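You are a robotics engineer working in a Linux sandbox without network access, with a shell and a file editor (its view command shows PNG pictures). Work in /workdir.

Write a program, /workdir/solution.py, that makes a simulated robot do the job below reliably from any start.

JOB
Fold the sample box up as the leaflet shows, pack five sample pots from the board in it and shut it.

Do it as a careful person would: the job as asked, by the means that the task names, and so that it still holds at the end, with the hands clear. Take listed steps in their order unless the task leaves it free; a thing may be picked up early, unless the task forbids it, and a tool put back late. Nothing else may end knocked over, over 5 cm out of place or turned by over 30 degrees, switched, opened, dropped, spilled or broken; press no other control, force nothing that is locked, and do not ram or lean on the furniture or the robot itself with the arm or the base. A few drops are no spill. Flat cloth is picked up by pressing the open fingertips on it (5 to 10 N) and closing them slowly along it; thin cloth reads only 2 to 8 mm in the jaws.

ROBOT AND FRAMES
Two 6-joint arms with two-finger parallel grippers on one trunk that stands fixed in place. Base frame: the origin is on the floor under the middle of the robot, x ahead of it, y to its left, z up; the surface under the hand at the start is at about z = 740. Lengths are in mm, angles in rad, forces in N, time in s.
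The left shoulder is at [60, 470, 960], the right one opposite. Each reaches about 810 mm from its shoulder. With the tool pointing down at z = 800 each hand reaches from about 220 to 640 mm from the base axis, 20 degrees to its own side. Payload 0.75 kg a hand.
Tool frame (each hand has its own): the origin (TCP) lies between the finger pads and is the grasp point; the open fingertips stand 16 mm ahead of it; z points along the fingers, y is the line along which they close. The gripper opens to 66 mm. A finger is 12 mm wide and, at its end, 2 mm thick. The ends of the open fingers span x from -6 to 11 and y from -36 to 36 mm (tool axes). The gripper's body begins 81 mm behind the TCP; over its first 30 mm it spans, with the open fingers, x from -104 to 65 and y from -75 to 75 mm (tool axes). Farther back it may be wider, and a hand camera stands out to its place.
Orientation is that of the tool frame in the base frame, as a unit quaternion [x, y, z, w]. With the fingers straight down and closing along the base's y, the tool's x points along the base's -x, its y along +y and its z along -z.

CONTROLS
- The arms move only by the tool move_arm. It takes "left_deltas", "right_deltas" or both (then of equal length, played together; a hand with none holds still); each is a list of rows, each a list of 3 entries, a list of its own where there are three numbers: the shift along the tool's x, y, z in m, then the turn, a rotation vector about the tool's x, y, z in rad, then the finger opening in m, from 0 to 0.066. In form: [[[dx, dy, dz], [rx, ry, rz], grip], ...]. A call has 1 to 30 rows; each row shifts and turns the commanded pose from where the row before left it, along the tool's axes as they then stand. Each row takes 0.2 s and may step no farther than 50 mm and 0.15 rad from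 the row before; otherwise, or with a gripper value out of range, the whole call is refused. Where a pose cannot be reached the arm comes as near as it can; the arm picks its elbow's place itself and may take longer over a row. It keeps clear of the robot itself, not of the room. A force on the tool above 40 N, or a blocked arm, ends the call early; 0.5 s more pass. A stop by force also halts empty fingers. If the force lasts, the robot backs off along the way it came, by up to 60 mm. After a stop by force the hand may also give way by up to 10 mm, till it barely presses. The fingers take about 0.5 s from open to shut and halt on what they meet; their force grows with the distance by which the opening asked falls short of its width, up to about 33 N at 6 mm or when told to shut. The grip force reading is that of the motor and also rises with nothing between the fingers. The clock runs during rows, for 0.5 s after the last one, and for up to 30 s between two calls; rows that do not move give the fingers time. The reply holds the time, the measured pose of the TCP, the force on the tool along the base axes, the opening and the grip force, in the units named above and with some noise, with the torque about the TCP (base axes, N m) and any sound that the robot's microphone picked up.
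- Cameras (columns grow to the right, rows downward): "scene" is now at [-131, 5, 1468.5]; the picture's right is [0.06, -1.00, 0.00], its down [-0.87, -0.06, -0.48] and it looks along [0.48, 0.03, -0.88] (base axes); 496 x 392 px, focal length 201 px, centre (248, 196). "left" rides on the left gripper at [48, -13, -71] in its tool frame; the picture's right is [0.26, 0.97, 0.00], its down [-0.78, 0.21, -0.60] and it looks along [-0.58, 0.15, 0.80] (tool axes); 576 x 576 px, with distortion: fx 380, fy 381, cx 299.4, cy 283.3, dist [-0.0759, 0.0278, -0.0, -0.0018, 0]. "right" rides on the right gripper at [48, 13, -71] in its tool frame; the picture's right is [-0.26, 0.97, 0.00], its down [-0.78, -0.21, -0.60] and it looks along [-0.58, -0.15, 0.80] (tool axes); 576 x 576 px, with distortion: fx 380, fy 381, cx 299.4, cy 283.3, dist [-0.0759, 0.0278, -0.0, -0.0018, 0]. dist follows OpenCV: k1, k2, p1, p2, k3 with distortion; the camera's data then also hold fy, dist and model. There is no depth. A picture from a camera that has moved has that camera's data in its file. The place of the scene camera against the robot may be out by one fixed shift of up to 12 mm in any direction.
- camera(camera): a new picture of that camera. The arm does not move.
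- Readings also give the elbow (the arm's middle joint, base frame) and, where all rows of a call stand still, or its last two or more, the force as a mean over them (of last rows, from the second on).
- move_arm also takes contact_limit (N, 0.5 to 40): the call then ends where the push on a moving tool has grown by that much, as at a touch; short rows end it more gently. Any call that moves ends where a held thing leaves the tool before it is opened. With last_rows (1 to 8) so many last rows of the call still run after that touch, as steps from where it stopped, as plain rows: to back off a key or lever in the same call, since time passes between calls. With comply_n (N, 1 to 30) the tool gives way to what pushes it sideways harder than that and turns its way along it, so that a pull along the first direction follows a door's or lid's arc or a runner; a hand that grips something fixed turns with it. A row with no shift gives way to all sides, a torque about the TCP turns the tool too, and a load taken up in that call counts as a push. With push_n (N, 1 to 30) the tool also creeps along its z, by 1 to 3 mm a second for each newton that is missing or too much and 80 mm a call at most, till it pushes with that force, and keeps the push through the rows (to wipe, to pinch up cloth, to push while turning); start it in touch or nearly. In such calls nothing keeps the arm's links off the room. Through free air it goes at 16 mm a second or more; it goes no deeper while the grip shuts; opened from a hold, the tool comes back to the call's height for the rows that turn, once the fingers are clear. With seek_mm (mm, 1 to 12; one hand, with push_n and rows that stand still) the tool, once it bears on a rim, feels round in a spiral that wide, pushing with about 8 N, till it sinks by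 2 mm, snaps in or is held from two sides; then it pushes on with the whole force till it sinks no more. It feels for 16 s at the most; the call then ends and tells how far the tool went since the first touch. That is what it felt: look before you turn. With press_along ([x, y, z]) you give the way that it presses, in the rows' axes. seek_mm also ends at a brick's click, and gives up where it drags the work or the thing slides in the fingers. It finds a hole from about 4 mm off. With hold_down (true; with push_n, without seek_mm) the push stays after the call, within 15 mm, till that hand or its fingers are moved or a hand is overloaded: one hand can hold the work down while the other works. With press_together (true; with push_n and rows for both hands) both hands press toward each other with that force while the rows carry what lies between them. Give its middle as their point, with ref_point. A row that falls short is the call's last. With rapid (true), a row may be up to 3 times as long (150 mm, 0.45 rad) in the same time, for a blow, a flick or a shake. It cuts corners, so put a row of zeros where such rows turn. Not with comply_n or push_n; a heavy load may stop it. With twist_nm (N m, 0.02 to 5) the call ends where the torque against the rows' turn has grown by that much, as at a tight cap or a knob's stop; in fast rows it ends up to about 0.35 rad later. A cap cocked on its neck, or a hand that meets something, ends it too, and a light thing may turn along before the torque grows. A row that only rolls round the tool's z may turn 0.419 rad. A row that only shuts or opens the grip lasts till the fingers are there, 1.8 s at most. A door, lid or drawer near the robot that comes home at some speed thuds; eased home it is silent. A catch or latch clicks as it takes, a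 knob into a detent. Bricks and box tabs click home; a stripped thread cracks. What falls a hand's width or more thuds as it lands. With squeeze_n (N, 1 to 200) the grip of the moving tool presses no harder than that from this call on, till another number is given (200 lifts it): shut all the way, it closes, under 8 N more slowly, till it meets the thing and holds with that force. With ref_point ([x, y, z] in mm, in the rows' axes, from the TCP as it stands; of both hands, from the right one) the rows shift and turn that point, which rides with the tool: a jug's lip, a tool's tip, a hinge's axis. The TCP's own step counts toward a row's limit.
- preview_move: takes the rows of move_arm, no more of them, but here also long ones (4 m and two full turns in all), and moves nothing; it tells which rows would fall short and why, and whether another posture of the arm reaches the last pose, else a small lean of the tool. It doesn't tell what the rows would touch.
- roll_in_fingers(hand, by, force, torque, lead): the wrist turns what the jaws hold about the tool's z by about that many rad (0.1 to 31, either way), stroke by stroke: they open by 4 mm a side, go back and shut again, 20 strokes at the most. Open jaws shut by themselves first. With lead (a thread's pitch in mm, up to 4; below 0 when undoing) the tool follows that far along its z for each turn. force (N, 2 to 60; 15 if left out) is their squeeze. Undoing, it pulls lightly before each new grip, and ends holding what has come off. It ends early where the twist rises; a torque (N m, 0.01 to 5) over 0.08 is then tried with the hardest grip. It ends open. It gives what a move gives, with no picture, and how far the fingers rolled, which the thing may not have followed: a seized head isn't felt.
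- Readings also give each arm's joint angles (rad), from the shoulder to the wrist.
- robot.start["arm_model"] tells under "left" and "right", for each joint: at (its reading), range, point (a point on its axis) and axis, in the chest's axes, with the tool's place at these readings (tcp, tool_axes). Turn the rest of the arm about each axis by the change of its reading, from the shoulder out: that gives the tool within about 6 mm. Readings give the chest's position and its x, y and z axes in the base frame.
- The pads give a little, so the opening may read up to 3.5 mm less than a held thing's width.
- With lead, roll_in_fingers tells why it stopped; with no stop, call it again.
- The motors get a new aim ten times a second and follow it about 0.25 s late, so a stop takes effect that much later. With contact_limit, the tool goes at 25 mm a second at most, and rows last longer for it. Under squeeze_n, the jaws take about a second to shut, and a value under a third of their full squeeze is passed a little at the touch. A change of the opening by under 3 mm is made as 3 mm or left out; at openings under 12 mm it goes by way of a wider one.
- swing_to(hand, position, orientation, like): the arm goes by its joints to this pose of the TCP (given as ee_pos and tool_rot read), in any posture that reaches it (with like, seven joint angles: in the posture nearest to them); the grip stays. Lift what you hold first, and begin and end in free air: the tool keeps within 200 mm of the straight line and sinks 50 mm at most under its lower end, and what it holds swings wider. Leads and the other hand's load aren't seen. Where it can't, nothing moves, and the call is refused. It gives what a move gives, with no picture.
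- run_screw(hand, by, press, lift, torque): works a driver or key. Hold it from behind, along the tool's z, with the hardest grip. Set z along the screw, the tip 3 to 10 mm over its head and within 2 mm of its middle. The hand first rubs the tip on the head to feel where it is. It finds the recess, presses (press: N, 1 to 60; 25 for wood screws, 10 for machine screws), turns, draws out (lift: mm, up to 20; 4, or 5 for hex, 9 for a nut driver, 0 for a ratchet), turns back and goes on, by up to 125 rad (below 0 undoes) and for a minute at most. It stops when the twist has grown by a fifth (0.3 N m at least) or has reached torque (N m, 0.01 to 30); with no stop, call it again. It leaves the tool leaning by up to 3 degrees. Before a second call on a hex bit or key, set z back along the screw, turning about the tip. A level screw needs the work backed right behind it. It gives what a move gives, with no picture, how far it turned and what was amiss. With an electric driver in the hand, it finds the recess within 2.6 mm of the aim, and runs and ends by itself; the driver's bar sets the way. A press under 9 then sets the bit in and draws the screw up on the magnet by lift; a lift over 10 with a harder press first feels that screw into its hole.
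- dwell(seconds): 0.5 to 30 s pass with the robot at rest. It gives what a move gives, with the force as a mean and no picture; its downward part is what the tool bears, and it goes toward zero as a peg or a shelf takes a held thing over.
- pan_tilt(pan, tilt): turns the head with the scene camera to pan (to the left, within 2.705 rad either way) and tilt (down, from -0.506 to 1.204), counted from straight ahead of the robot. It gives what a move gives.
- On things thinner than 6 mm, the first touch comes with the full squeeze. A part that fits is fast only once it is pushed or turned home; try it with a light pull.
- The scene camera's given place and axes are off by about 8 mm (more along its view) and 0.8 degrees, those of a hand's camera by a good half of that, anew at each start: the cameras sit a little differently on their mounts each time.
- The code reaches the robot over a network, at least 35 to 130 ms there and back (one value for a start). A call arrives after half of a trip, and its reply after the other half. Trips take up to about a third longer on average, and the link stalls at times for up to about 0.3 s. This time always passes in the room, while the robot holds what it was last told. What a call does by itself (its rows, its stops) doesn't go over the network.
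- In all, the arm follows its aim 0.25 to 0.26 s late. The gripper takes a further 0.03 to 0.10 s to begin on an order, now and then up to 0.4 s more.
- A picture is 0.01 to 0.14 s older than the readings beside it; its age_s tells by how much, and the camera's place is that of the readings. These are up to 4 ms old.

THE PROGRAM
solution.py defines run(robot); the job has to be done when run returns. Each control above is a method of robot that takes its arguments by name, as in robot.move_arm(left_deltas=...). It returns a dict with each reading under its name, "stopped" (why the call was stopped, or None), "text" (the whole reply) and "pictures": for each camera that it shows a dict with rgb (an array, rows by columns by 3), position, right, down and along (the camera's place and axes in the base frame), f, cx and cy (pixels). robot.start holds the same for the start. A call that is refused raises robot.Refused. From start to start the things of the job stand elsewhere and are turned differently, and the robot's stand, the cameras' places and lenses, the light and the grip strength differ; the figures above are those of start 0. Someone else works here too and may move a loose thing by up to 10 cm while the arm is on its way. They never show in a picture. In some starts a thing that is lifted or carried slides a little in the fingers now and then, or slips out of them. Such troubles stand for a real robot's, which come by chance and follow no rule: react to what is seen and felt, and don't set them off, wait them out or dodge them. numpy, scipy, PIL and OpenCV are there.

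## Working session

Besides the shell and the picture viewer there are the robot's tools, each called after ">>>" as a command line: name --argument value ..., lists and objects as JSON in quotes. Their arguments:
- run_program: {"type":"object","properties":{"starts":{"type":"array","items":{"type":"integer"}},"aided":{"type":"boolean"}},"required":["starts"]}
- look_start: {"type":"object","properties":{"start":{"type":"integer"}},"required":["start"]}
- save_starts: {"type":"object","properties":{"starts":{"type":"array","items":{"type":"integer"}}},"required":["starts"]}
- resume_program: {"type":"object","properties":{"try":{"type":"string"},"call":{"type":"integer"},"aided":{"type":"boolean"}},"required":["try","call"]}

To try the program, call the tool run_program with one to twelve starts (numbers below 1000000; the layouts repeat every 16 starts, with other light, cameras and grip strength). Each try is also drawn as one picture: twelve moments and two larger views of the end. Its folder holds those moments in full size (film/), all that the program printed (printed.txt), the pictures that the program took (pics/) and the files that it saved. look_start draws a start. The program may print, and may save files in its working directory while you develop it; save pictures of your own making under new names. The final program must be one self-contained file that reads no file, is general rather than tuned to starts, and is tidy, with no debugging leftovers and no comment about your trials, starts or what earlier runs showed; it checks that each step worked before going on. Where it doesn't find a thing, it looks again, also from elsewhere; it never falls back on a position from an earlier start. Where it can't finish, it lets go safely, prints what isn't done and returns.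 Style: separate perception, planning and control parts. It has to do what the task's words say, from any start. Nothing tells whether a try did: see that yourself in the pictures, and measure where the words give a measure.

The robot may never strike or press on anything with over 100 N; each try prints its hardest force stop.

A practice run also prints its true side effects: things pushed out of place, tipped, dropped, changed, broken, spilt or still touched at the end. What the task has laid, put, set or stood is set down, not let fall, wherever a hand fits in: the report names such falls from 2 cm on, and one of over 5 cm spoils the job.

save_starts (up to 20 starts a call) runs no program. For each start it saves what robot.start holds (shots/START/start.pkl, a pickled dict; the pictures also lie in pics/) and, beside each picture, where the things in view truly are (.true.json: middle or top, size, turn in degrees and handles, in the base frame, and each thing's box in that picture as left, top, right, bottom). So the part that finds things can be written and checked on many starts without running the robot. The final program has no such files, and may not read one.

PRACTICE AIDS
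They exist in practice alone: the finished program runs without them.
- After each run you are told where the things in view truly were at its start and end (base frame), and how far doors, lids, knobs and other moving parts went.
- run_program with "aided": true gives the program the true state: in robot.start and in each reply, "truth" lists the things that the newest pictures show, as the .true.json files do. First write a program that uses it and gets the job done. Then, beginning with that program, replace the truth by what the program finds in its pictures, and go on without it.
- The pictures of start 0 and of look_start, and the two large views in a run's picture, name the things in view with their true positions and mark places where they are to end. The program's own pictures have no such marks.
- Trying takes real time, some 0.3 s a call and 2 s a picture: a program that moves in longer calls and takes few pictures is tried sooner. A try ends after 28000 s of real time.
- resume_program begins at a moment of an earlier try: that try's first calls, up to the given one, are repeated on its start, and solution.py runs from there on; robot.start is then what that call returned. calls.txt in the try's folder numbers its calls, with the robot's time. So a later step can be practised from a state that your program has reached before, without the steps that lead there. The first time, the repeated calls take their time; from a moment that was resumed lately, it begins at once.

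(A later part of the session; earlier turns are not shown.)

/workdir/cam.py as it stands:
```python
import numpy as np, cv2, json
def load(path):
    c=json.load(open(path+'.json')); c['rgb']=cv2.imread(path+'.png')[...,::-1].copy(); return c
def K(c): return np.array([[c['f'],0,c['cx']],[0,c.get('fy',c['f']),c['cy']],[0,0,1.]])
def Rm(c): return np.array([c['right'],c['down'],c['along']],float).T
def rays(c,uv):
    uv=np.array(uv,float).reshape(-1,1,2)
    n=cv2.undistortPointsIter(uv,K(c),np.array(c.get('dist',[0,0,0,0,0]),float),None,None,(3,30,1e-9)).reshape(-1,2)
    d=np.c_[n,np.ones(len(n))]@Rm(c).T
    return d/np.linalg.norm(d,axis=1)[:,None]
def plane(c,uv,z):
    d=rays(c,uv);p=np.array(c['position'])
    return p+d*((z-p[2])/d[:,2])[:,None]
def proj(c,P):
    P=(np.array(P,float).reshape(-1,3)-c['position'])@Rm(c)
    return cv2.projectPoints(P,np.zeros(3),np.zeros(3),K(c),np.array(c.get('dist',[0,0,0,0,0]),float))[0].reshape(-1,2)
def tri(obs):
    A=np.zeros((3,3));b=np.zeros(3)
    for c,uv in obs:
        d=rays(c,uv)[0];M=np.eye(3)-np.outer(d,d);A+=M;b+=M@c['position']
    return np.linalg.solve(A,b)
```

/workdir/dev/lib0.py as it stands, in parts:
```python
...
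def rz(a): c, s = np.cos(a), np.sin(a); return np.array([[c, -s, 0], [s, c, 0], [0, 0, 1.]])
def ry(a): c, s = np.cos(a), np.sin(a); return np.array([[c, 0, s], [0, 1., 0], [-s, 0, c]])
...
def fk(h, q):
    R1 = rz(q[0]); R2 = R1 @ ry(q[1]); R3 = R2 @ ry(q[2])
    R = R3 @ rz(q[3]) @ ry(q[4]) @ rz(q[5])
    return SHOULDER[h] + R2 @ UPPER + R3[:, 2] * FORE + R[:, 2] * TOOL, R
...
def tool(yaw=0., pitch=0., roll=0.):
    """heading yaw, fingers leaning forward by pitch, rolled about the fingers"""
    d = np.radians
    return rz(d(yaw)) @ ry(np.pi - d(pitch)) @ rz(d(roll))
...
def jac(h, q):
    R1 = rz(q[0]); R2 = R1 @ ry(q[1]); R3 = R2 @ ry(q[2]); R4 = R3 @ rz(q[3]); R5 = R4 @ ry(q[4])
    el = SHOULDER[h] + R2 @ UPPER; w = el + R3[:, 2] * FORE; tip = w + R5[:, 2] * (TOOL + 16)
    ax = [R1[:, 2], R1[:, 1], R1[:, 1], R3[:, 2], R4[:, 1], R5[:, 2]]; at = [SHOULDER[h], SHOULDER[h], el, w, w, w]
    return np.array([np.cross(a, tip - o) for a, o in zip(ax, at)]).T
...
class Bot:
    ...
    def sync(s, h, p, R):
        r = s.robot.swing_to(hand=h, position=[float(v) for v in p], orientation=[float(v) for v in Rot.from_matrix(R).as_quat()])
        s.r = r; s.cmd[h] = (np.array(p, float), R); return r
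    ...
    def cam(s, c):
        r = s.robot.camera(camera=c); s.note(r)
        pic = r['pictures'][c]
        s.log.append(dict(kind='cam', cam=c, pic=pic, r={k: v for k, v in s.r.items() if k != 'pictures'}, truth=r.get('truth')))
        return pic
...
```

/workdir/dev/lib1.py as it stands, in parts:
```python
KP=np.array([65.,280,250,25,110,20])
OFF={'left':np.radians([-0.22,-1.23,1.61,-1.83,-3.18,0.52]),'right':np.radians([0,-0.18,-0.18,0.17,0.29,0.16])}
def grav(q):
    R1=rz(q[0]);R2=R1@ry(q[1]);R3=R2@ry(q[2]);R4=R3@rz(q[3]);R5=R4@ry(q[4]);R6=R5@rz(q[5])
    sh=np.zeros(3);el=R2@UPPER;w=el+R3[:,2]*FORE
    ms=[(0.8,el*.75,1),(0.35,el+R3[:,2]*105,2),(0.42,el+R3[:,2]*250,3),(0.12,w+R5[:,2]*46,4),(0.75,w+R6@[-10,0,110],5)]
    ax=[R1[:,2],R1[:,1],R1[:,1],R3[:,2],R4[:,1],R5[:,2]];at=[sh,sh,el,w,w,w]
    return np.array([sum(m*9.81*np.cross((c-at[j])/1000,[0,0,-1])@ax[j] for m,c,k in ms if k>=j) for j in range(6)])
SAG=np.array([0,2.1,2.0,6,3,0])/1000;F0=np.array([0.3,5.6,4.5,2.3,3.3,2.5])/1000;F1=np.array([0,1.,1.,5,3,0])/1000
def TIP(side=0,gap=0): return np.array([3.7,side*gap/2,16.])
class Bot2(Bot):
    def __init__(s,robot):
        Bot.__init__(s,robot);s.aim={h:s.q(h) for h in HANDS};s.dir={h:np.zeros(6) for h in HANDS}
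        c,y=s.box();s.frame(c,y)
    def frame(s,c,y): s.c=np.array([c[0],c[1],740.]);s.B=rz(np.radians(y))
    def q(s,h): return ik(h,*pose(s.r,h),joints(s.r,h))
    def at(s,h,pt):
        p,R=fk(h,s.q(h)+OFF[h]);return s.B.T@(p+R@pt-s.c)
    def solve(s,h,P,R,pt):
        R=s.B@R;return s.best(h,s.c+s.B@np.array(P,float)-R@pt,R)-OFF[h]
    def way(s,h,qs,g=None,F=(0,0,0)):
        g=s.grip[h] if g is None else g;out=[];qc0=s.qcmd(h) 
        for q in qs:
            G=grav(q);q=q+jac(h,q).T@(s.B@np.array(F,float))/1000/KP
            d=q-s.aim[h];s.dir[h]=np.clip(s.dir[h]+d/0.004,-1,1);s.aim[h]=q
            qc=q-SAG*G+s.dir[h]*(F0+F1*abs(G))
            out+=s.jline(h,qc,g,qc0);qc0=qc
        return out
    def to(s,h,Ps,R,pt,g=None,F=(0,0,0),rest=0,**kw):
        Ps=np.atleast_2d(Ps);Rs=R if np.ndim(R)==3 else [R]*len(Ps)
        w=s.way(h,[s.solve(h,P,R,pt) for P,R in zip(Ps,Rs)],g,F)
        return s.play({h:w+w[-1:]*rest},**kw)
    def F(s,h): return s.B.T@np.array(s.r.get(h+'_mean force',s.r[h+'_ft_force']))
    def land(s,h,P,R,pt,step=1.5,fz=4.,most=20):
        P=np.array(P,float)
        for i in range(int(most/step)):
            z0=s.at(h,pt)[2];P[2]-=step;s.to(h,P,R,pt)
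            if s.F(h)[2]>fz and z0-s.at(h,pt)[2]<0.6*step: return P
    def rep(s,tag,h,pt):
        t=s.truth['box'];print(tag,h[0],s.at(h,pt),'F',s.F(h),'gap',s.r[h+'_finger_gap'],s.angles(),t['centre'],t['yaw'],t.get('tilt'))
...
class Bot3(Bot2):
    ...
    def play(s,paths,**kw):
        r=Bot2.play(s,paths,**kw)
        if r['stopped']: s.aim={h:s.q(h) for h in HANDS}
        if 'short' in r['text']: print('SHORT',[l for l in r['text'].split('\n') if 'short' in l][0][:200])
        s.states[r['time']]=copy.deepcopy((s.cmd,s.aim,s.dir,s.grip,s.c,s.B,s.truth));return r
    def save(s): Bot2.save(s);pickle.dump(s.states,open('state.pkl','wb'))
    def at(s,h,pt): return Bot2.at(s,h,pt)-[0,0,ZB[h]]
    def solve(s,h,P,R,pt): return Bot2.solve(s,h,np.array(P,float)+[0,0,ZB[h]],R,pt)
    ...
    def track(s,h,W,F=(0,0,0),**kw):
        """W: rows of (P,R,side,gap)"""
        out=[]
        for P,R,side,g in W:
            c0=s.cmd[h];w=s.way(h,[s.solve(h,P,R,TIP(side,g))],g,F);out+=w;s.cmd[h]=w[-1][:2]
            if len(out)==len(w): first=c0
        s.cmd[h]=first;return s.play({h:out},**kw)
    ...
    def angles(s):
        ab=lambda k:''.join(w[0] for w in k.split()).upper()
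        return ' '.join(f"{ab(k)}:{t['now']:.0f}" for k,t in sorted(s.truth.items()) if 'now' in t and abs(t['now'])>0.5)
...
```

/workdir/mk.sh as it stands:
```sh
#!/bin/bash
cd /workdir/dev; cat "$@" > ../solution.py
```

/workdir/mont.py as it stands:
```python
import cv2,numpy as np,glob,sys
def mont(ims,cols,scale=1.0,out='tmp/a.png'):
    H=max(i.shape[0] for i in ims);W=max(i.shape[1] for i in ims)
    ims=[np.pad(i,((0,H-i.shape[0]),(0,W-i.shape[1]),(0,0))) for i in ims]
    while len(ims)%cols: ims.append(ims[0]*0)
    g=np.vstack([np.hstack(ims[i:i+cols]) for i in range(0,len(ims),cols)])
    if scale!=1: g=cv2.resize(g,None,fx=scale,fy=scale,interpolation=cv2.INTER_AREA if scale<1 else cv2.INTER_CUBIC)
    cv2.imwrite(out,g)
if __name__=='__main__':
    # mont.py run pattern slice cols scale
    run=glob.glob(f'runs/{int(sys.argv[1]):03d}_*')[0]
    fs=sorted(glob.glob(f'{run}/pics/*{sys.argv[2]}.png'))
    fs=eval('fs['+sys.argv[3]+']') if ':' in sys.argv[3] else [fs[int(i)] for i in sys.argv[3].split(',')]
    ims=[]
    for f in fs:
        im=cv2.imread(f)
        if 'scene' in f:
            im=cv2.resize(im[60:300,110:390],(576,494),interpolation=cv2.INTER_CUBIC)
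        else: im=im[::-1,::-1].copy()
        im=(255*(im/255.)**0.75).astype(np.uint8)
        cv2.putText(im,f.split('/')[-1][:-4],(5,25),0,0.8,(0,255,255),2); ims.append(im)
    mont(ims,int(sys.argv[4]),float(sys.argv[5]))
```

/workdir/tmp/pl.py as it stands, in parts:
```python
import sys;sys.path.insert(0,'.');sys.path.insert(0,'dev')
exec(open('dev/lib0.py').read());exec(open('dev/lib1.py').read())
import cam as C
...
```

View /workdir/tmp/a.png

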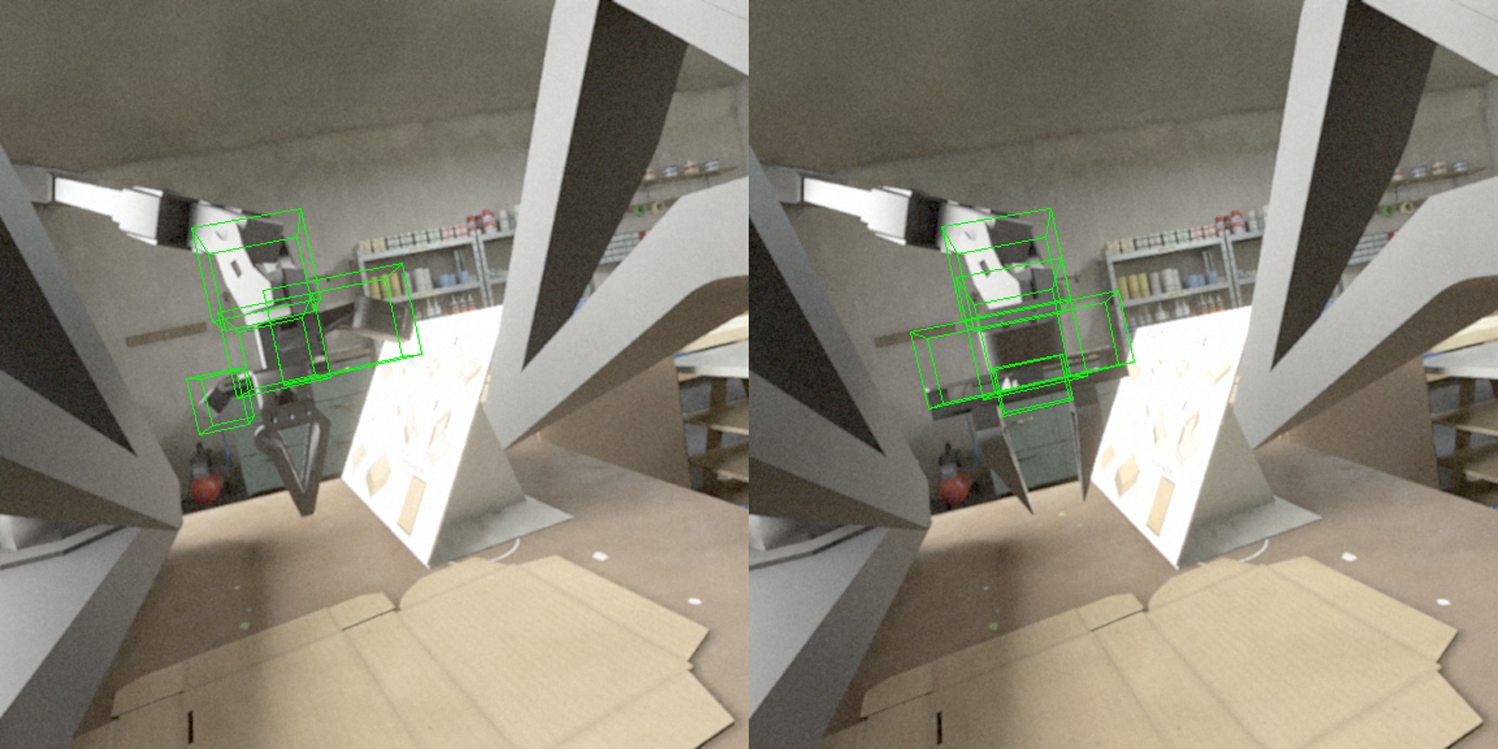

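```bash
cd /workdir; ls tmp | head -80; cat lay.py; cat flatfit.py | head -80; cat fing2.py
```

```text
a.png
b.png
fit004.pkl
fit011.pkl
fit4.pkl
l0.png
lf.py
pl.py
s0.png
scenes0.png
scenes1.png
import json,glob,numpy as np,cv2,sys
sys.path.insert(0,'dev')
from flatfit import outline
from lib0 import rz
import itertools
def layout(s):
    T={}
    pots=[]
    for f in glob.glob(f'shots/{s}/pics/*.true.json'):
        for t in json.load(open(f))['things']:
            if t['name']=='sample pot':
                if not any(np.linalg.norm(np.array(t['centre'])-p)<5 for p in pots): pots.append(np.array(t['centre']))
            else: T[t['name']]=t
    if 'board' not in T:
        P=np.array(pots)[:,:2];M=np.array([(-40,-85),(-40,0),(-40,85),(40,-43),(40,43)]);best=(1e9,)
        for a in range(0,360):
            Q=M@rz(np.radians(a))[:2,:2].T
            for q in Q:
                c=P[0]-q;e=np.linalg.norm(P[:,None]-(Q+c)[None],axis=2).min(1).sum()
                if e<best[0]:best=(e,c,a)
        T['board']=dict(centre=list(best[1])+[744],yaw=best[2],size=[160,240,9])
    return T,pots
def rect(t):
    a,b=t['size'][:2];return np.array([(-a,-b),(a,-b),(a,b),(-a,b)])/2@rz(np.radians(t['yaw']))[:2,:2].T+t['centre'][:2]
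if __name__=='__main__':
    ims=[]
    for s in range(16):
        T,pots=layout(s);im=np.full((280,360,3),255,np.uint8)
        px=lambda P:(np.c_[(700-np.array(P)[:,1])*.3,(900-np.array(P)[:,0])*.3]).astype(np.int32)
        for v in range(-500,900,100):
            cv2.polylines(im,[px([(v,-500),(v,700)])],0,(225,)*3);cv2.polylines(im,[px([(0,v),(900,v)])],0,(225,)*3 if v else (150,)*3)
        for y in (470,-470):
            c=px([(60,y)])[0];cv2.circle(im,tuple(map(int,c)),180,(255,150,0));cv2.circle(im,tuple(map(int,c)),5,(255,150,0),-1);cv2.circle(im,tuple(map(int,c)),222,(255,220,180))
        b=T['sample box'];cv2.polylines(im,[px(np.array(outline)@rz(np.radians(b['yaw']))[:2,:2].T+b['centre'][:2]),px(rect(b))],1,(0,100,200))
        cv2.polylines(im,[px(rect(T['board']))],1,(0,120,0))
        for p in pots: cv2.circle(im,tuple(map(int,px([p])[0])),6,(200,0,200))
        if 'box leaflet' in T:
            l=T['box leaflet'];print(s,l)
            if 'size' in l and 'yaw' in l: cv2.polylines(im,[px(rect(l))],1,(0,0,200))
        print(s,np.round(T['board']['centre']),T['board']['yaw'],len(pots),rect(T['board'])[np.argmax(rect(T['board'])[:,1])].round())
        cv2.putText(im,str(s),(5,20),0,.7,(0,0,0),2);ims.append(im)
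    from mont import mont;mont(ims,4)
import sys; sys.path.insert(0,'dev')
from lib0 import *
import cam as C
half=[(0,-175.6),(39,-175.6),(39,-178.4),(72,-178.4),(72,-175.6),(96.7,-175.6),(98.5,-123.5),(102.4,-123.5),(102.4,-72),(104.2,-72),(104.2,-129.8),(139,-129.8),(148.7,-110),(148.7,-71),(150.8,-71),(150.8,71),(148.5,71),(148.5,108.5),(138.5,128.6),(103.5,128.6),(103.5,72),(101.3,72),(101.3,123.3),(97,123.3),(97,129),(106.5,133),(115.8,140.7),(125.7,153.5),(136.4,174.6),(136.4,239),(96.5,253.8),(96.5,260.6),(90.8,260.6),(79.3,300),(0,300)]
outline=half+[(-x,y) for x,y in half[::-1]][1:-1]
slots=[[(s*38,-69.5),(s*38,-65.5),(s*74,-65.5),(s*74,-69.5)][::s] for s in (1,-1)]
def samples(polys,step=4):
    P=[];N=[];I=[];k=0
    for poly in polys:
        poly=np.array(poly,float)
        for a,b in zip(poly,np.roll(poly,-1,0)):
            L=np.linalg.norm(b-a);n=int(L//step)
            if L>5:
                for i in range(n): P.append(a+(b-a)*(i+.5)/n);N.append([(b-a)[1]/L,-(b-a)[0]/L]);I.append(k)
            k+=1
    return np.array(P),np.array(N),np.array(I)
def project(c,Pc):
    z=np.maximum(Pc[:,2],1);x=Pc[:,0]/z;y=Pc[:,1]/z;r2=np.minimum(x*x+y*y,2.5)
    k1,k2,p1,p2,_=c.get('dist',[0]*5);f=1+k1*r2+k2*r2*r2
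    return np.c_[c['f']*(x*f+2*p1*x*y+p2*(r2+2*x*x))+c['cx'],c.get('fy',c['f'])*(y*f+p1*(r2+2*y*y)+2*p2*x*y)+c['cy']]
def fmask(h):
    m=np.zeros((576,576),np.uint8)
    if h=='left':
        ps=[[(0,0),(110,0),(170,320),(152,360),(0,255)],[(576,20),(560,30),(385,375),(382,420),(576,412)]]
    else:
        ps=[[(0,70),(158,375),(158,420),(0,410)],[(445,0),(385,320),(408,360),(576,260),(576,0)]]
    for p in ps: cv2.fillPoly(m,[575-np.array(p)],1)
    return cv2.dilate(m,np.ones((21,21)))
def fit(c,h,R,t,polys,ranges=(14,10,6,4,3,3)):
    """R,t: box->camera"""
    P,N,I=samples(polys);P3=np.c_[P,np.full(len(P),3.)];N3=np.c_[N,np.zeros(len(P))]
    g0=cv2.GaussianBlur(c['rgb'].astype(np.float32)@np.array([.4,.6,0],np.float32),(0,0),0.8)+12;g=np.log(g0)
    m=fmask(h)
    def geo(R,t):
        Pc=P3@R.T+t;uv=project(c,Pc);T=np.c_[-N3[:,1],N3[:,0],N3[:,2]]
        d=project(c,Pc+T@R.T*.5)-uv;d/=np.linalg.norm(d,axis=1)[:,None]+1e-9;n=np.c_[d[:,1],-d[:,0]]
        n*=np.sign(((project(c,Pc+N3@R.T*.5)-uv)*n).sum(1))[:,None]
        ok=(Pc[:,2]>30)&(uv>6).all(1)&(uv<569).all(1);ok[ok]&=m[uv[ok,1].astype(int),uv[ok,0].astype(int)]==0
        return Pc,uv,n,ok
    gb=cv2.GaussianBlur(g,(0,0),2.5);gx=cv2.Sobel(gb,-1,1,0);gy=cv2.Sobel(gb,-1,0,1);gx[m>0]=0;gy[m>0]=0
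    mag=np.hypot(gx,gy)+0.08;gx/=mag;gy/=mag
    best=(-1e9,)
    for az in np.radians(np.arange(-6,7,2)):
      for ax in np.radians(np.arange(-6,6.1,0.75)):
        for ay in np.radians(np.arange(-6,6.1,0.75)):
            D=expm([ax,ay,az]);Pc,uv,n,ok=geo(D@R,D@t);u=uv[ok].astype(int)
            s=-(gx[u[:,1],u[:,0]]*n[ok,0]+gy[u[:,1],u[:,0]]*n[ok,1]);s=(np.maximum(s,0)**2).sum()
            if s>best[0]: best=(s,D)
    R,t=best[1]@R,best[1]@t
    for rg in ranges:
        Pc,uv,n,ok=geo(R,t);Pc,uv,n=Pc[ok],uv[ok],n[ok]
        o=np.arange(-rg-1,rg+1.01,.5);pr=cv2.remap(g0,(uv[:,:1]+n[:,:1]*o).astype(np.float32),(uv[:,1:]+n[:,1:]*o).astype(np.float32),cv2.INTER_LINEAR)
        pr/=pr.mean(1)[:,None];d=-(pr[:,2:]-pr[:,:-2]);o=o[1:-1];k=np.argmax((d*np.exp(-.5*(o/rg)**2))[:,1:-1],1)+1;a=np.arange(len(k))
        den=d[a,k-1]-2*d[a,k]+d[a,k+1];off=o[k]+.5*np.clip(.5*(d[a,k-1]-d[a,k+1])/np.minimum(den,-1e-6),-1,1);w0=np.clip(d[a,k]/.05,0,1)*np.where(-(Pc*(N3[ok]@R.T)).sum(1)/np.abs(Pc@R[:,2])>0.1,0.2,1)
        J=np.zeros((len(k),6))
        for i in range(6):
            e=np.zeros(6);e[i]=1e-4 if i<3 else .05
            J[:,i]=((project(c,Pc@expm(e[:3]).T+e[3:])-uv)*n).sum(1)/e[i]
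        x=np.zeros(6)
        for it in range(8):
            res=off-J@x;w=w0/(1+(res/(rg/5))**2)
            H=J.T@(J*w[:,None]);x=np.linalg.solve(H+np.diag([1e2]*3+[1e-3]*3),J.T@(w*off))
        D=expm(x[:3]);R=D@R;t=D@t+x[3:]
    sc=((project(c,Pc+N3[ok]@R.T*.5)-project(c,Pc))*n).sum(1)*2
    return R,t,dict(res=res,w=w,I=I[ok],mm=res/sc,uv=uv,cov=np.linalg.inv(H+np.eye(6)*1e-9),P=P[ok],face=-(Pc*(N3[ok]@R.T)).sum(1)/np.abs(Pc@R[:,2]),sc=sc)
def analyse(run,polys):
    L=pickle.load(open(f'runs/{run}/log.pkl','rb'));out=[]
    for e in L:
        if e['kind']!='cam' or e['cam']=='scene': continue
        c=e['pic'];h=e['cam'];T=[t for t in e['truth'] if t['name']=='sample box'][0]
        B=rz(np.radians(T['yaw']));b0=np.array(T['centre'][:2]+[740.]);Rc=C.Rm(c)
        if c['along'][2]>-0.3: continue
        R,t,info=fit(c,h,Rc.T@B,Rc.T@(b0-c['position']),polys)
        Rt=B@R.T;pt=b0-Rt@t
        out.append(dict(h=h,Rt=Rt,pt=pt,c=c,info=info,r=e['r'],R=R,t=t))
        pm,Rm=pose(e['r'],h);D=Rt@Rc.T;tip=D@(pm+Rm[:,2]*16-c['position'])+pt
        if 0:print(h[0],'rot',np.degrees(logm(D)),'cam',pt-c['position'],'tip',tip-pm-Rm[:,2]*16,'n',int(info['w'].sum()),len(info['w']),'rms %.2f'%np.median(abs(info['res'])),np.degrees(joints(e['r'],h)).round())
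    return out
if __name__=='__main__':
    out=analyse(sys.argv[1],[outline]+slots);pickle.dump(out,open('tmp/fit'+sys.argv[1][:3]+'.pkl','wb'))
from flatfit import *
from mont import mont
from scipy.optimize import least_squares
np.set_printoptions(precision=2,suppress=True,linewidth=200)
NOM={}
for h,s in (('left',-1),('right',1)):
    a=unit([-0.58,-s*0.15,0.80]);r=np.array([-s*0.26,0.97,0]);r=unit(r-a*(a@r));NOM[h]=(np.array([48,s*13,-71.]),np.c_[r,np.cross(a,r),a])
def feat(c):
    g=np.log(cv2.GaussianBlur(c['rgb'].astype(np.float32),(0,0),0.8)+10)
    return np.dstack([g[...,1],3*(g[...,0]-g[...,2])])
def edges(sh,gap):
    xa,xb,sa,sb,so,y0,sy,zb=sh;th=0
    P=[];T=[];K=[]
    for s in (1,-1):
        y=s*(gap/2+y0)
        A=np.array([xa,y,16]);B=np.array([xb,y,16+zb]);Bo=B+[0,s*th,0]
        for k,(a,b,n) in enumerate([(A+np.array([-sa,s*sy,-1])*30,A,15),(A,B,8),(Bo,Bo+np.array([sb,s*so,-1])*25,15)]):
            t=(np.arange(n)+1)/(n+1);P.append(a+(b-a)*t[:,None]);T.append(np.tile(unit(b-a)*s,(n,1)));K+= [k]*n
    return np.vstack(P),np.vstack(T),np.array(K)
def geo(c,mp,mR,x,P,T):
    R=expm(np.radians(x[3:]))@mR;p=mp+x[:3]
    uv=project(c,(P-p)@R);d=project(c,(P+T*.2-p)@R)-uv;d/=np.linalg.norm(d,axis=1)[:,None]
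    return uv,np.c_[d[:,1],-d[:,0]]
def look(F,uv): return cv2.remap(F,uv[...,0].astype(np.float32),uv[...,1].astype(np.float32),cv2.INTER_LINEAR,borderMode=cv2.BORDER_REPLICATE)
def meas(F,uv,n,rg):
    o=np.arange(-rg-1,rg+1.01,.5);pr=look(F,uv[:,None]+n[:,None]*o[None,:,None])
    d=np.linalg.norm(pr[:,2:]-pr[:,:-2],axis=2);o=o[1:-1];k=np.argmax((d*np.exp(-.5*(o/rg)**2))[:,1:-1],1)+1;a=np.arange(len(k))
    den=d[a,k-1]-2*d[a,k]+d[a,k+1];off=o[k]+.5*np.clip(.5*(d[a,k-1]-d[a,k+1])/np.minimum(den,-1e-6),-1,1)
    return uv+n*off[:,None],np.clip(d[a,k]/.1,0,1)
D=[]
for s in range(16):
    S=pickle.load(open(f'shots/{s}/start.pkl','rb'))
    for h in HANDS:
        c=S['pictures'][h];p,R=pose(S,h);D.append(dict(s=s,h=h,c=c,F=feat(c),mp=R.T@(c['position']-p),mR=R.T@C.Rm(c),x=np.zeros(6),gap=66.))
for h in HANDS: print(h,np.mean([d['mp'] for d in D if d['h']==h],0),np.std([d['mp'] for d in D if d['h']==h],0),np.round(np.mean([d['mR'] for d in D if d['h']==h],0),4).tolist(),np.degrees(np.std([logm(d['mR']@NOM[h][1].T) for d in D if d['h']==h],0)))
sh=np.array([-2,9,.17,.25,.3,0,0,0])
for rnd in range(3):
  P,T,K=edges(sh,66)
  for d in D:
    if rnd<2:
        uv,n=geo(d['c'],d['mp'],d['mR'],np.zeros(6),P,T)
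        g=np.mgrid[-14:14.1:1,-12:12.1:1,-14:14.1:2].reshape(3,-1).T@d['mR'].T
        U=project(d['c'],((P[None]-d['mp']-g[:,None])@d['mR']).reshape(-1,3)).reshape(len(g),-1,2)
        Fb=cv2.GaussianBlur(d['F'],(0,0),1.5);df=look(Fb,U+n*3)-look(Fb,U-n*3)
        sc=np.minimum(np.linalg.norm(df,axis=2),.5).mean(1);d['x']=np.r_[g[np.argmax(sc)],0,0,0]
  for rg in (8,5,3):
    P,T,K=edges(sh,66)
    for d in D:
        uv,d['n']=geo(d['c'],d['mp'],d['mR'],d['x'],P,T);d['m'],d['w']=meas(d['F'],uv,d['n'],rg)
    def res(z):
        P,T,K=edges(z[:8],66);out=[]
        for i,d in enumerate(D):
            x=z[8+6*i:14+6*i];uv=project(d['c'],(P-d['mp']-x[:3])@expm(np.radians(x[3:]))@d['mR'])
            out+=[((uv-d['m'])*d['n']).sum(1)*d['w'],x/[4,4,4,.3,.3,.3]]
        return np.concatenate(out)
    sp=np.zeros((len(D)*(len(P)+6),8+6*len(D)));sp[:,:8]=1
    for i in range(len(D)): sp[i*(len(P)+6):(i+1)*(len(P)+6),8+6*i:14+6*i]=1
    r=least_squares(res,np.r_[sh,np.concatenate([d['x'] for d in D])],loss='soft_l1',jac_sparsity=sp,x_scale='jac',max_nfev=30);sh=r.x[:8]
    for i,d in enumerate(D): d['x']=r.x[8+6*i:14+6*i];d['e']=np.median(abs(r.fun.reshape(len(D),-1)[i]))
  print(np.round(sh,3),r.cost)
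for d in D[18:24]: print(d['s'],d['h'],d['x'],d['x'][:3]@d['mR'],round(d['e'],2))
for k in (0,1): print(np.mean([d['x'] for d in D[k::2]],0),np.std([d['x'] for d in D[k::2]],0))
ims=[]
for d in D[18:24]:
    im=(255*(d['c']['rgb'][...,::-1]/255.)**.6).astype(np.uint8).copy();im=cv2.resize(im,None,fx=1.3,fy=1.3)
    for u in geo(d['c'],d['mp'],d['mR'],d['x'],*edges(sh,66)[:2])[0]: cv2.circle(im,tuple((u*1.3+.5).astype(int)),1,(0,255,0),-1)
    ims.append(im[::-1,::-1][200:600])
mont(ims,2)
```

View /workdir/start0/pics/000_scene.png

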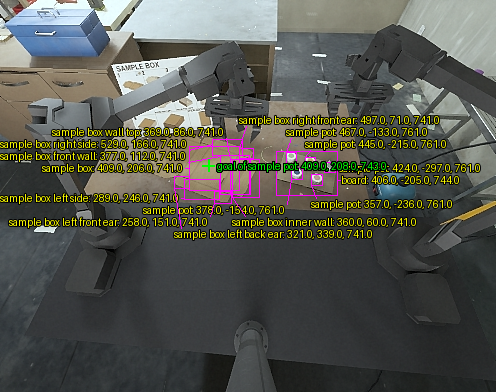

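```bash
cd /workdir; python3 lay.py > /dev/null; cat shots/0/pics/000_scene.true.json | python3 -c "
import json,sys
d=json.load(sys.stdin)
for t in d['things']: print({k:v for k,v in t.items() if k!='box'})
print({k:v for k,v in d.items() if k!='things'})" | cut -c1-420
```

```text
{'name': 'sample box', 'centre': [409.0, 206.0, 741.0], 'size': [203.0, 148.0, 3.0], 'yaw': -19.0, 'tilt': 0, 'foot_top_z': [740.0, 743.0]}
{'name': 'sample pot', 'centre': [424.0, -297.0, 761.0], 'size': [42.0, 42.0, 25.0], 'yaw': -157.0, 'tilt': 0, 'foot_top_z': [749.0, 774.0]}
{'name': 'sample box inside', 'top': [409.0, 208.0, 743.0], 'size': [176.0, 111.0], 'yaw': -19.0}
{'name': 'sample pot', 'centre': [445.0, -215.0, 761.0], 'size': [42.0, 42.0, 25.0], 'yaw': 169.0, 'tilt': 0, 'foot_top_z': [749.0, 774.0]}
{'name': 'sample pot', 'centre': [357.0, -236.0, 761.0], 'size': [42.0, 42.0, 25.0], 'yaw': -174.0, 'tilt': 0, 'foot_top_z': [749.0, 774.0]}
{'name': 'sample pot', 'centre': [467.0, -133.0, 761.0], 'size': [42.0, 42.0, 25.0], 'yaw': 135.0, 'tilt': 0, 'foot_top_z': [749.0, 774.0]}
{'name': 'sample pot', 'centre': [378.0, -154.0, 761.0], 'size': [42.0, 42.0, 25.0], 'yaw': 152.0, 'tilt': 0, 'foot_top_z': [749.0, 774.0]}
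{'name': 'board', 'centre': [406.0, -205.0, 744.0], 'size': [160.0, 240.0, 9.0], 'yaw': 165.0, 'tilt': 0, 'foot_top_z': [740.0, 749.0]}
{'name': 'sample box inner wall', 'centre': [360.0, 60.0, 741.0], 'handles': [[355.0, 45.0, 741.0]], 'moves': 'turns', 'axis': [-0.95, 0.32, 0.0], 'pivot': [368.0, 83.0, 741.0], 'now': -0.0, 'shut_open': [90.0, 0.0]}
{'name': 'sample box left front ear', 'centre': [258.0, 151.0, 741.0], 'handles': [[260.0, 127.0, 741.0]], 'moves': 'turns', 'axis': [-0.95, 0.32, 0.0], 'pivot': [266.0, 179.0, 741.0], 'now': -0.0, 'shut_open': [90.0, 0.0]}
{'name': 'sample box wall top', 'centre': [369.0, 86.0, 741.0], 'moves': 'turns', 'axis': [-0.95, 0.32, 0.0], 'pivot': [370.0, 89.0, 741.0], 'now': -0.0, 'shut_open': [90.0, 0.0]}
{'name': 'sample box front wall', 'centre': [377.0, 112.0, 741.0], 'moves': 'turns', 'axis': [-0.95, 0.32, 0.0], 'pivot': [385.0, 136.0, 741.0], 'now': -0.0, 'shut_open': [90.0, 0.0]}
{'name': 'sample box left side', 'centre': [289.0, 246.0, 741.0], 'moves': 'turns', 'axis': [0.32, 0.95, 0.0], 'pivot': [313.0, 238.0, 741.0], 'now': 0.0, 'shut_open': [90.0, 0.0]}
{'name': 'sample box right front ear', 'centre': [497.0, 71.0, 741.0], 'handles': [[485.0, 51.0, 741.0]], 'moves': 'turns', 'axis': [-0.95, 0.32, 0.0], 'pivot': [507.0, 99.0, 741.0], 'now': -0.0, 'shut_open': [90.0, 0.0]}
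{'name': 'sample box right side', 'centre': [529.0, 166.0, 741.0], 'moves': 'turns', 'axis': [-0.32, -0.95, 0.0], 'pivot': [505.0, 174.0, 741.0], 'now': 0.0, 'shut_open': [90.0, 0.0]}
{'name': 'sample box left back ear', 'centre': [321.0, 339.0, 741.0], 'handles': [[337.0, 356.0, 741.0]], 'moves': 'turns', 'axis': [0.95, -0.32, 0.0], 'pivot': [311.0, 313.0, 741.0], 'now': 0.0, 'shut_open': [90.0, 0.0]}
{'time_s': 0.0}
```

View /workdir/tmp/a.png

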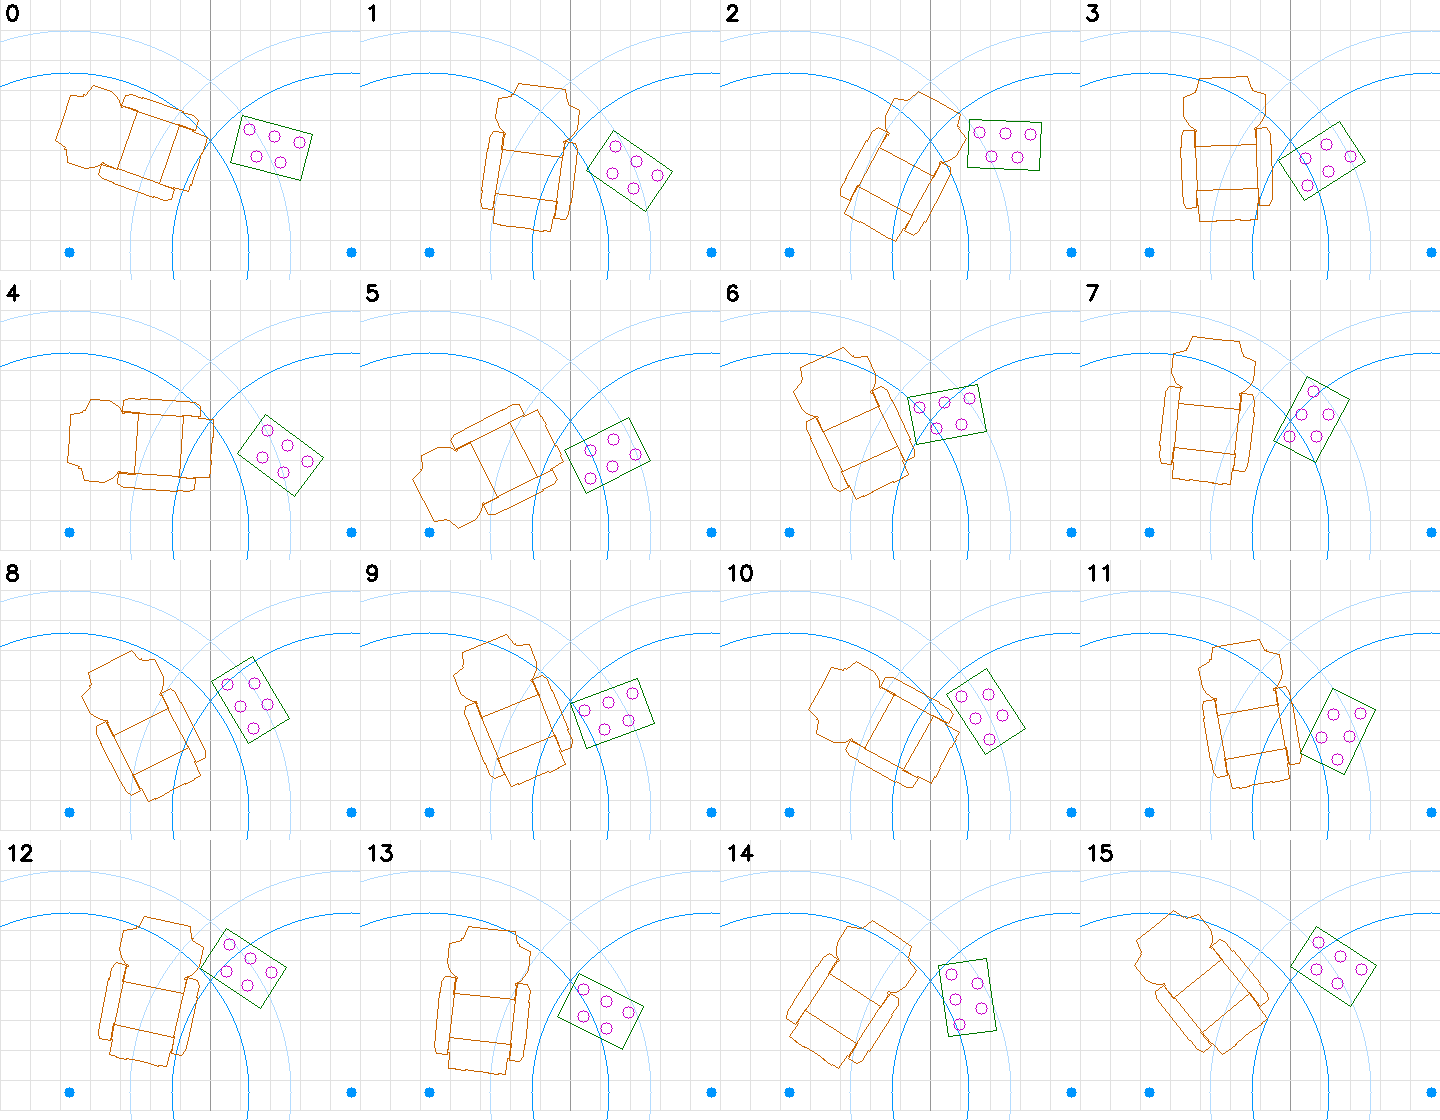

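```bash
cd /workdir; python3 - <<'E'
s=open('dev/lib1.py').read()
s=s.replace("KP=np.array([65.,280,250,25,110,20])","KP=np.array([75.,262,330,70,145,18])")
s=s.replace("""            G=grav(q);q=q+jac(h,q).T@(s.B@np.array(F,float))/1000/KP
            d=q-s.aim[h];s.dir[h]=np.clip(s.dir[h]+d/0.004,-1,1);s.aim[h]=q
            qc=q-SAG*G+s.dir[h]*(F0+F1*abs(G))""","""            G=grav(q);d=q-s.aim[h];s.dir[h]=np.clip(s.dir[h]+d/0.004,-1,1);s.aim[h]=q
            J=jac(h,q)
            if pt is not None:
                Rq=fk(h,q)[1];A=jax(q);J=J+np.cross(A,Rq@(pt-[0,0,16])).T
            qc=q+J.T@(s.B@np.array(F,float))/1000/KP-SAG*G+s.dir[h]*(F0+F1*abs(G))*s.ff""")
s=s.replace("def way(s,h,qs,g=None,F=(0,0,0)):","def way(s,h,qs,g=None,F=(0,0,0),pt=None):")
s=s.replace("for P,R in zip(Ps,Rs)],g,F)","for P,R in zip(Ps,Rs)],g,F,pt)")
s=s.replace("w=s.way(h,[s.solve(h,P,R,TIP(side,g))],g,F)","w=s.way(h,[s.solve(h,P,R,TIP(side,g))],g,F,TIP(side,g))")
s=s.replace("class Bot2(Bot):\n","""def jax(q):
    R1=rz(q[0]);R3=R1@ry(q[1]+q[2]);R4=R3@rz(q[3]);R5=R4@ry(q[4])
    return np.array([R1[:,2],R1[:,1],R1[:,1],R3[:,2],R4[:,1],R5[:,2]])
class Bot2(Bot):
    ff=1.
""")
open('dev/lib1.py','w').write(s)
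E
cat > dev/e10.py <<'E'
def run(robot):
    b=Bot3(robot);h='left'
    try:
        roll=-90;sb=1;sa=-1;A=np.array([-101.5+8,0,3.])
        Rt=lambda psi:tool(0,-psi,roll)
        def rep(tag):
            g=b.r[h+'_finger_gap'];T=b.B.T@np.array(b.r[h+'_torque'])*10
            t=b.truth['box'];print(tag,'A',b.at(h,TIP(sa,g)),'B',b.at(h,TIP(sb,g)),'F',b.F(h),'T*10',T,'g',g,b.r[h+'_grip_force'],b.angles(),(b.B.T@(np.array(t['centre'])-b.c))[:2],t['yaw'],'t',b.r['time'])
        b.play({h:b.way(h,[b.solve(h,A+[0,0,100],Rt(-7),TIP(sa,66))],66)});b.sync(h,*b.cmd[h])
        Bp=A+[-66,0,-3];pb=TIP(sb,66)
        b.to(h,[Bp+[0,0,z] for z in (70,40,20,10,6)],Rt(-7),pb);rep('above')
        b.land(h,Bp+[0,0,6],Rt(-7),pb,1.5,5);rep('land')
        P=b.at(h,pb)
        b.to(h,P,Rt(-7),pb,F=(0,0,-18),rest=1);rep('press')
        for psi in np.arange(-6,0.1,1):
            b.to(h,P,Rt(psi),pb,F=(0,0,-18));rep(f'psi {psi}')
        for psi in np.arange(-1,-5.1,-1):
            b.to(h,P,Rt(psi),pb,F=(0,0,-18));rep(f'psi {psi}')
        b.cam('left')
    finally: b.save()
E
./mk.sh lib0.py lib1.py e10.py
```

```text
(no output)
```

>>> run_program --starts '[11]' --aided true

```text
start 11: the program ran to its end; ended at 19 s after 22 calls; force stops 0; side effects: none; picture: runs/019_start11/film.png
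truly, at the start (base frame, mm): sample box middle [327.0, 128.0, 741.0], turned -80.0 degrees; sample pot middle [309.0, -106.0, 761.0], turned 85.0 degrees; sample box inside top [329.0, 129.0, 743.0], turned -80.0 degrees; sample pot middle [311.0, -197.0, 761.0], turned 68.0 degrees; sample pot middle [235.0, -159.0, 761.0], turned 102.0 degrees; sample pot middle [387.0, -235.0, 761.0], turned 34.0 degrees; sample pot middle [385.0, -144.0, 761.0], turned 51.0 degrees; sample box right side middle [349.0, 4.0, 741.0], turned to 0.0 degrees (shut 90.0, open 0.0); sample box right back ear middle [446.0, 22.0, 741.0], turned to 0.0 degrees (shut 90.0, open 0.0); sample box right front ear middle [251.0, -13.0, 741.0], turned to -0.0 degrees (shut 90.0, open 0.0); sample box back wall middle [424.0, 146.0, 741.0], turned to -0.0 degrees (shut 90.0, open 0.0); sample box front wall middle [230.0, 111.0, 741.0], turned to -0.0 degrees (shut 90.0, open 0.0); sample box right lid wing middle [540.0, 49.0, 741.0], turned to 0.0 degrees (shut 90.0, open 0.0); board middle [329.0, -161.0, 744.0], turned 64.0 degrees; sample box lid middle [516.0, 162.0, 741.0], turned to 0.0 degrees (shut 90.0, open 0.0); sample box left side middle [305.0, 253.0, 741.0], turned to 0.0 degrees (shut 90.0, open 0.0)
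truly, at the end (base frame, mm): sample box middle [327.0, 128.0, 742.0], turned -80.0 degrees; sample pot middle [309.0, -106.0, 761.0], turned 85.0 degrees; sample box inside top [329.0, 129.0, 743.0], turned -80.0 degrees; sample pot middle [311.0, -197.0, 761.0], turned 68.0 degrees; sample pot middle [235.0, -159.0, 761.0], turned 102.0 degrees; sample pot middle [387.0, -235.0, 761.0], turned 34.0 degrees; sample pot middle [385.0, -144.0, 761.0], turned 51.0 degrees; sample box left side middle [305.0, 253.0, 742.0], turned to 0.0 degrees (shut 90.0, open 0.0); sample box left back ear middle [402.0, 270.0, 742.0], turned to 0.0 degrees (shut 90.0, open 0.0); sample box left front ear middle [206.0, 235.0, 742.0], turned to -0.0 degrees (shut 90.0, open 0.0); sample box back wall middle [424.0, 146.0, 742.0], turned to 0.0 degrees (shut 90.0, open 0.0); sample box front wall middle [230.0, 111.0, 742.0], turned to -0.0 degrees (shut 90.0, open 0.0); sample box left lid wing middle [499.0, 276.0, 742.0], turned to 0.0 degrees (shut 90.0, open 0.0); sample box lid middle [516.0, 162.0, 742.0], turned to -0.0 degrees (shut 90.0, open 0.0); sample box right side middle [349.0, 4.0, 742.0], turned to -0.0 degrees (shut 90.0, open 0.0); sample box right back ear middle [446.0, 22.0, 742.0], turned to 0.0 degrees (shut 90.0, open 0.0)
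truly, parts that move: sample box right side turns from 90 (shut) to 0 (open) degrees: 0 at the start, 0 to 0 on the way, -0 at the end; sample box right back ear turns from 90 (shut) to 0 (open) degrees: 0 at the start, 0 to 0 on the way, 0 at the end; sample box right front ear turns from 90 (shut) to 0 (open) degrees: -0 at the start, -0 to -0 on the way, -0 at the end; sample box back wall turns from 90 (shut) to 0 (open) degrees: -0 at the start, -0 to -0 on the way, 0 at the end; sample box front wall turns from 90 (shut) to 0 (open) degrees: -0 at the start, -0 to -0 on the way, -0 at the end; sample box right lid wing turns from 90 (shut) to 0 (open) degrees: 0 at the start, 0 to 0 on the way, 0 at the end; sample box lid turns from 90 (shut) to 0 (open) degrees: 0 at the start, 0 to 0 on the way, -0 at the end; sample box left side turns from 90 (shut) to 0 (open) degrees: 0 at the start, 0 to 0 on the way, 0 at the end
above A [-95.6  -0.7  13.8] B [-161.    -0.8    6.1] F [ 0.6 -0.8  1.9] T*10 [-0.7  1.   0. ] g 65.9 0.0  [0. 0.] -80.0 t 5.0
land A [-96.   -0.4   7.5] B [-161.4   -0.7   -0.2] F [-2.  -0.   9.6] T*10 [-1.3  4.   0.1] g 65.9 0.0  [0. 0.] -80.0 t 8.8
press A [-96.4  -0.5   7.6] B [-161.5   -0.7   -0.3] F [ 1.6  2.2 10.7] T*10 [-1.3  4.9 -0.5] g 65.6 0.0  [0. 0.] -80.0 t 9.8
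psi -6.0 A [-95.9  -0.3   6.5] B [-161.5   -0.7   -0.3] F [-3.7 -2.5 18.4] T*10 [-0.2  5.4  0.4] g 65.9 0.1  [0. 0.] -80.0 t 10.5
psi -5.0 A [-95.9  -0.5   5.4] B [-161.6   -0.6   -0.2] F [-2.5 -2.6 20.9] T*10 [-0.3  6.4  0.3] g 65.9 0.0  [0. 0.] -80.0 t 11.3
psi -4.0 A [-95.7  -0.4   4.3] B [-161.5   -0.6   -0.2] F [-2.8 -2.  20.4] T*10 [-0.3  5.7 -0.3] g 65.9 0.0  [0. 0.] -80.0 t 12.1
psi -3.0 A [-96.   -0.3   3.2] B [-161.8   -0.5   -0.3] F [-1.4 -2.2 19.9] T*10 [-0.   5.1  0.3] g 65.9 0.0  [0. 0.] -80.0 t 12.8
psi -2.0 A [-95.7  -0.3   2.4] B [-161.3   -0.5   -0. ] F [-5.2 -3.8 19.9] T*10 [ 0.7 -7.5  0.1] g 65.6 0.0  [0. 0.] -80.0 t 13.6
psi -1.0 A [-95.6  -0.3   2.6] B [-160.7   -0.4    1. ] F [-6.9 -5.  23.8] T*10 [ 0.6 -8.4 -0.4] g 65.1 0.0  [0. 0.] -80.0 t 14.6
psi 0.0 A [-95.5  -0.1   2.4] B [-160.6   -0.1    1.8] F [-7.7 -5.6 25.5] T*10 [ 0.3 -9.  -0.5] g 65.1 0.0  [0. 0.] -80.0 t 15.3
psi -1.0 A [-95.5  -0.3   2.4] B [-161.1   -0.2    1.1] F [-0.9  1.4 13.6] T*10 [-0.8 -4.3 -0.6] g 65.6 0.0  [0. 0.] -80.0 t 16.1
psi -2.0 A [-95.5  -0.6   2.5] B [-161.    -0.5    0.1] F [-1.1  1.6 11.3] T*10 [-0.3 -3.4 -0.5] g 65.6 0.0  [0. 0.] -80.0 t 16.9
psi -3.0 A [-95.3  -0.9   3.1] B [-161.1   -0.7   -0.3] F [ 2.1  3.8 12.3] T*10 [-1.1  5.1 -0.8] g 65.9 0.2  [0. 0.] -80.0 t 17.6
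psi -4.0 A [-95.7  -0.6   4.3] B [-161.4   -0.4   -0.2] F [ 2.   2.6 12.9] T*10 [-1.8  5.5 -0.9] g 65.9 0.1  [0. 0.] -80.0 t 18.4
psi -5.0 A [-95.6  -0.6   5.3] B [-161.3   -0.3   -0.2] F [ 0.7  1.1 14.9] T*10 [-1.1  6.   0.1] g 65.9 0.1  [0. 0.] -80.0 t 19.2
```

```bash
cd /workdir; cat > dev/ab.py <<'E'
class AB:
    def __init__(s,b,h,H,yaw,roll,L,d=7,N=20,F=12):
        s.b,s.h,s.H,s.yaw,s.roll,s.L,s.d,s.N,s.Fq=b,h,np.array([*H,0.]),yaw,roll,L,d,N,F
        s.sb=1 if roll<0 else -1;s.sa=-s.sb;s.u=rz(np.radians(yaw))[:,0];s.v=rz(np.radians(yaw))[:,1]
    def R(s,psi): return tool(s.yaw,-psi,s.roll)
    def rep(s,tag):
        b,h=s.b,s.h;g=b.r[h+'_finger_gap'];T=b.B.T@np.array(b.r[h+'_torque'])*10;M=rz(np.radians(s.yaw)).T
        t=b.truth['box'];print(tag,'A',M@(b.at(h,TIP(s.sa,g))-s.H),'B',(M@(b.at(h,TIP(s.sb,g))-s.H))[[0,2]],'F',M@b.F(h),'T',round(T@s.v,1),'g',g,b.r[h+'_grip_force'],b.angles(),(b.B.T@(np.array(t['centre'])-b.c))[:2],t['yaw'],'t',b.r['time'])
    def geo(s,psi,th):
        p,t=np.radians([psi,th]);E=np.array([-s.L*np.cos(t)-1.5*np.sin(t)-s.d,-1.5+s.L*np.sin(t)-1.5*np.cos(t)])
        return E@[-np.cos(p),np.sin(p)],E@[np.sin(p),np.cos(p)]
    def theta(s,psi,sl):
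        th=np.arange(max(psi-5,-5),psi+89,.1);return th[np.argmin([abs(s.geo(psi,t)[1]-sl) for t in th])]
    def rows(s,W,N=None,**kw):
        b,h=s.b,s.h;out=[];first=b.cmd[h];N=s.N if N is None else N
        for psi,g,gc in W:
            w=b.way(h,[b.solve(h,s.A,s.R(psi+s.bias),TIP(s.sa,g))],np.clip(gc,0,66),(0,0,-N),TIP(s.sa,g));out+=w;b.cmd[h]=w[-1][:2]
        b.cmd[h]=first;return b.play({h:out},**kw)
    def seat(s):
        b,h=s.b,s.h;pb=TIP(s.sb,66);Bp=s.H+s.u*(s.d+2-66)
        b.play({h:b.way(h,[b.solve(h,Bp+[0,0,100],s.R(-5),pb)],66)});b.sync(h,*b.cmd[h])
        b.to(h,[Bp+[0,0,z] for z in (70,40,20,10,5)],s.R(-5),pb)
        b.land(h,Bp+[0,0,5],s.R(-5),pb,1.5,5);P=b.at(h,pb)
        for psi in np.arange(-4.5,1,.5):
            b.to(h,P,s.R(psi),pb,F=(0,0,-s.N+4))
            if (b.B.T@np.array(b.r[h+'_torque']))@s.v<0: break
        s.bias=psi-.25+2.6;s.A=b.at(h,TIP(s.sa,66));s.d=(s.A-s.H)@s.u;s.rep(f'seat {psi}')
    def pump(s,psi0,th0,psi1,n=3):
        g,sl=s.geo(psi0,th0)
        s.rows([(psi0,x,x) for x in np.linspace(66,g,4)[1:-1]]+[(psi0,g,g-5)]*4,squeeze_n=s.Fq);s.rep(f'pinch {g:.1f} s {sl:.1f}')
        ps=np.linspace(psi0,psi1,int((psi1-psi0)/4)+1)[1:]
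        for part in np.array_split(ps,n):
            W=[(p,g,g-5) for p in part for g in [s.geo(p,s.theta(p,sl))[0]]];s.rows(W);s.rep(f'  psi {part[-1]:.0f} th {s.theta(part[-1],sl):.0f} g {W[-1][1]:.1f}')
        s.g=W[-1][1];s.psi=psi1
    def back(s,psi):
        s.rows([(p,g,g) for p,g in zip(np.linspace(s.psi,psi,8),np.minimum(np.linspace(s.g+3,80,8),66))]);s.rep('back')
E
cat > dev/e10.py <<'E'
def run(robot):
    b=Bot3(robot);h='left'
    try:
        a=AB(b,h,(-101.5,0),0,-90,49.3);a.seat();a.pump(-2.6,0,36)
        for k in range(2):
            a.back(2);a.pump(2,b.truth['left side']['now'],38,2)
        b.cam('left')
    finally: b.save()
E
./mk.sh lib0.py lib1.py ab.py e10.py
```

```text
(no output)
```

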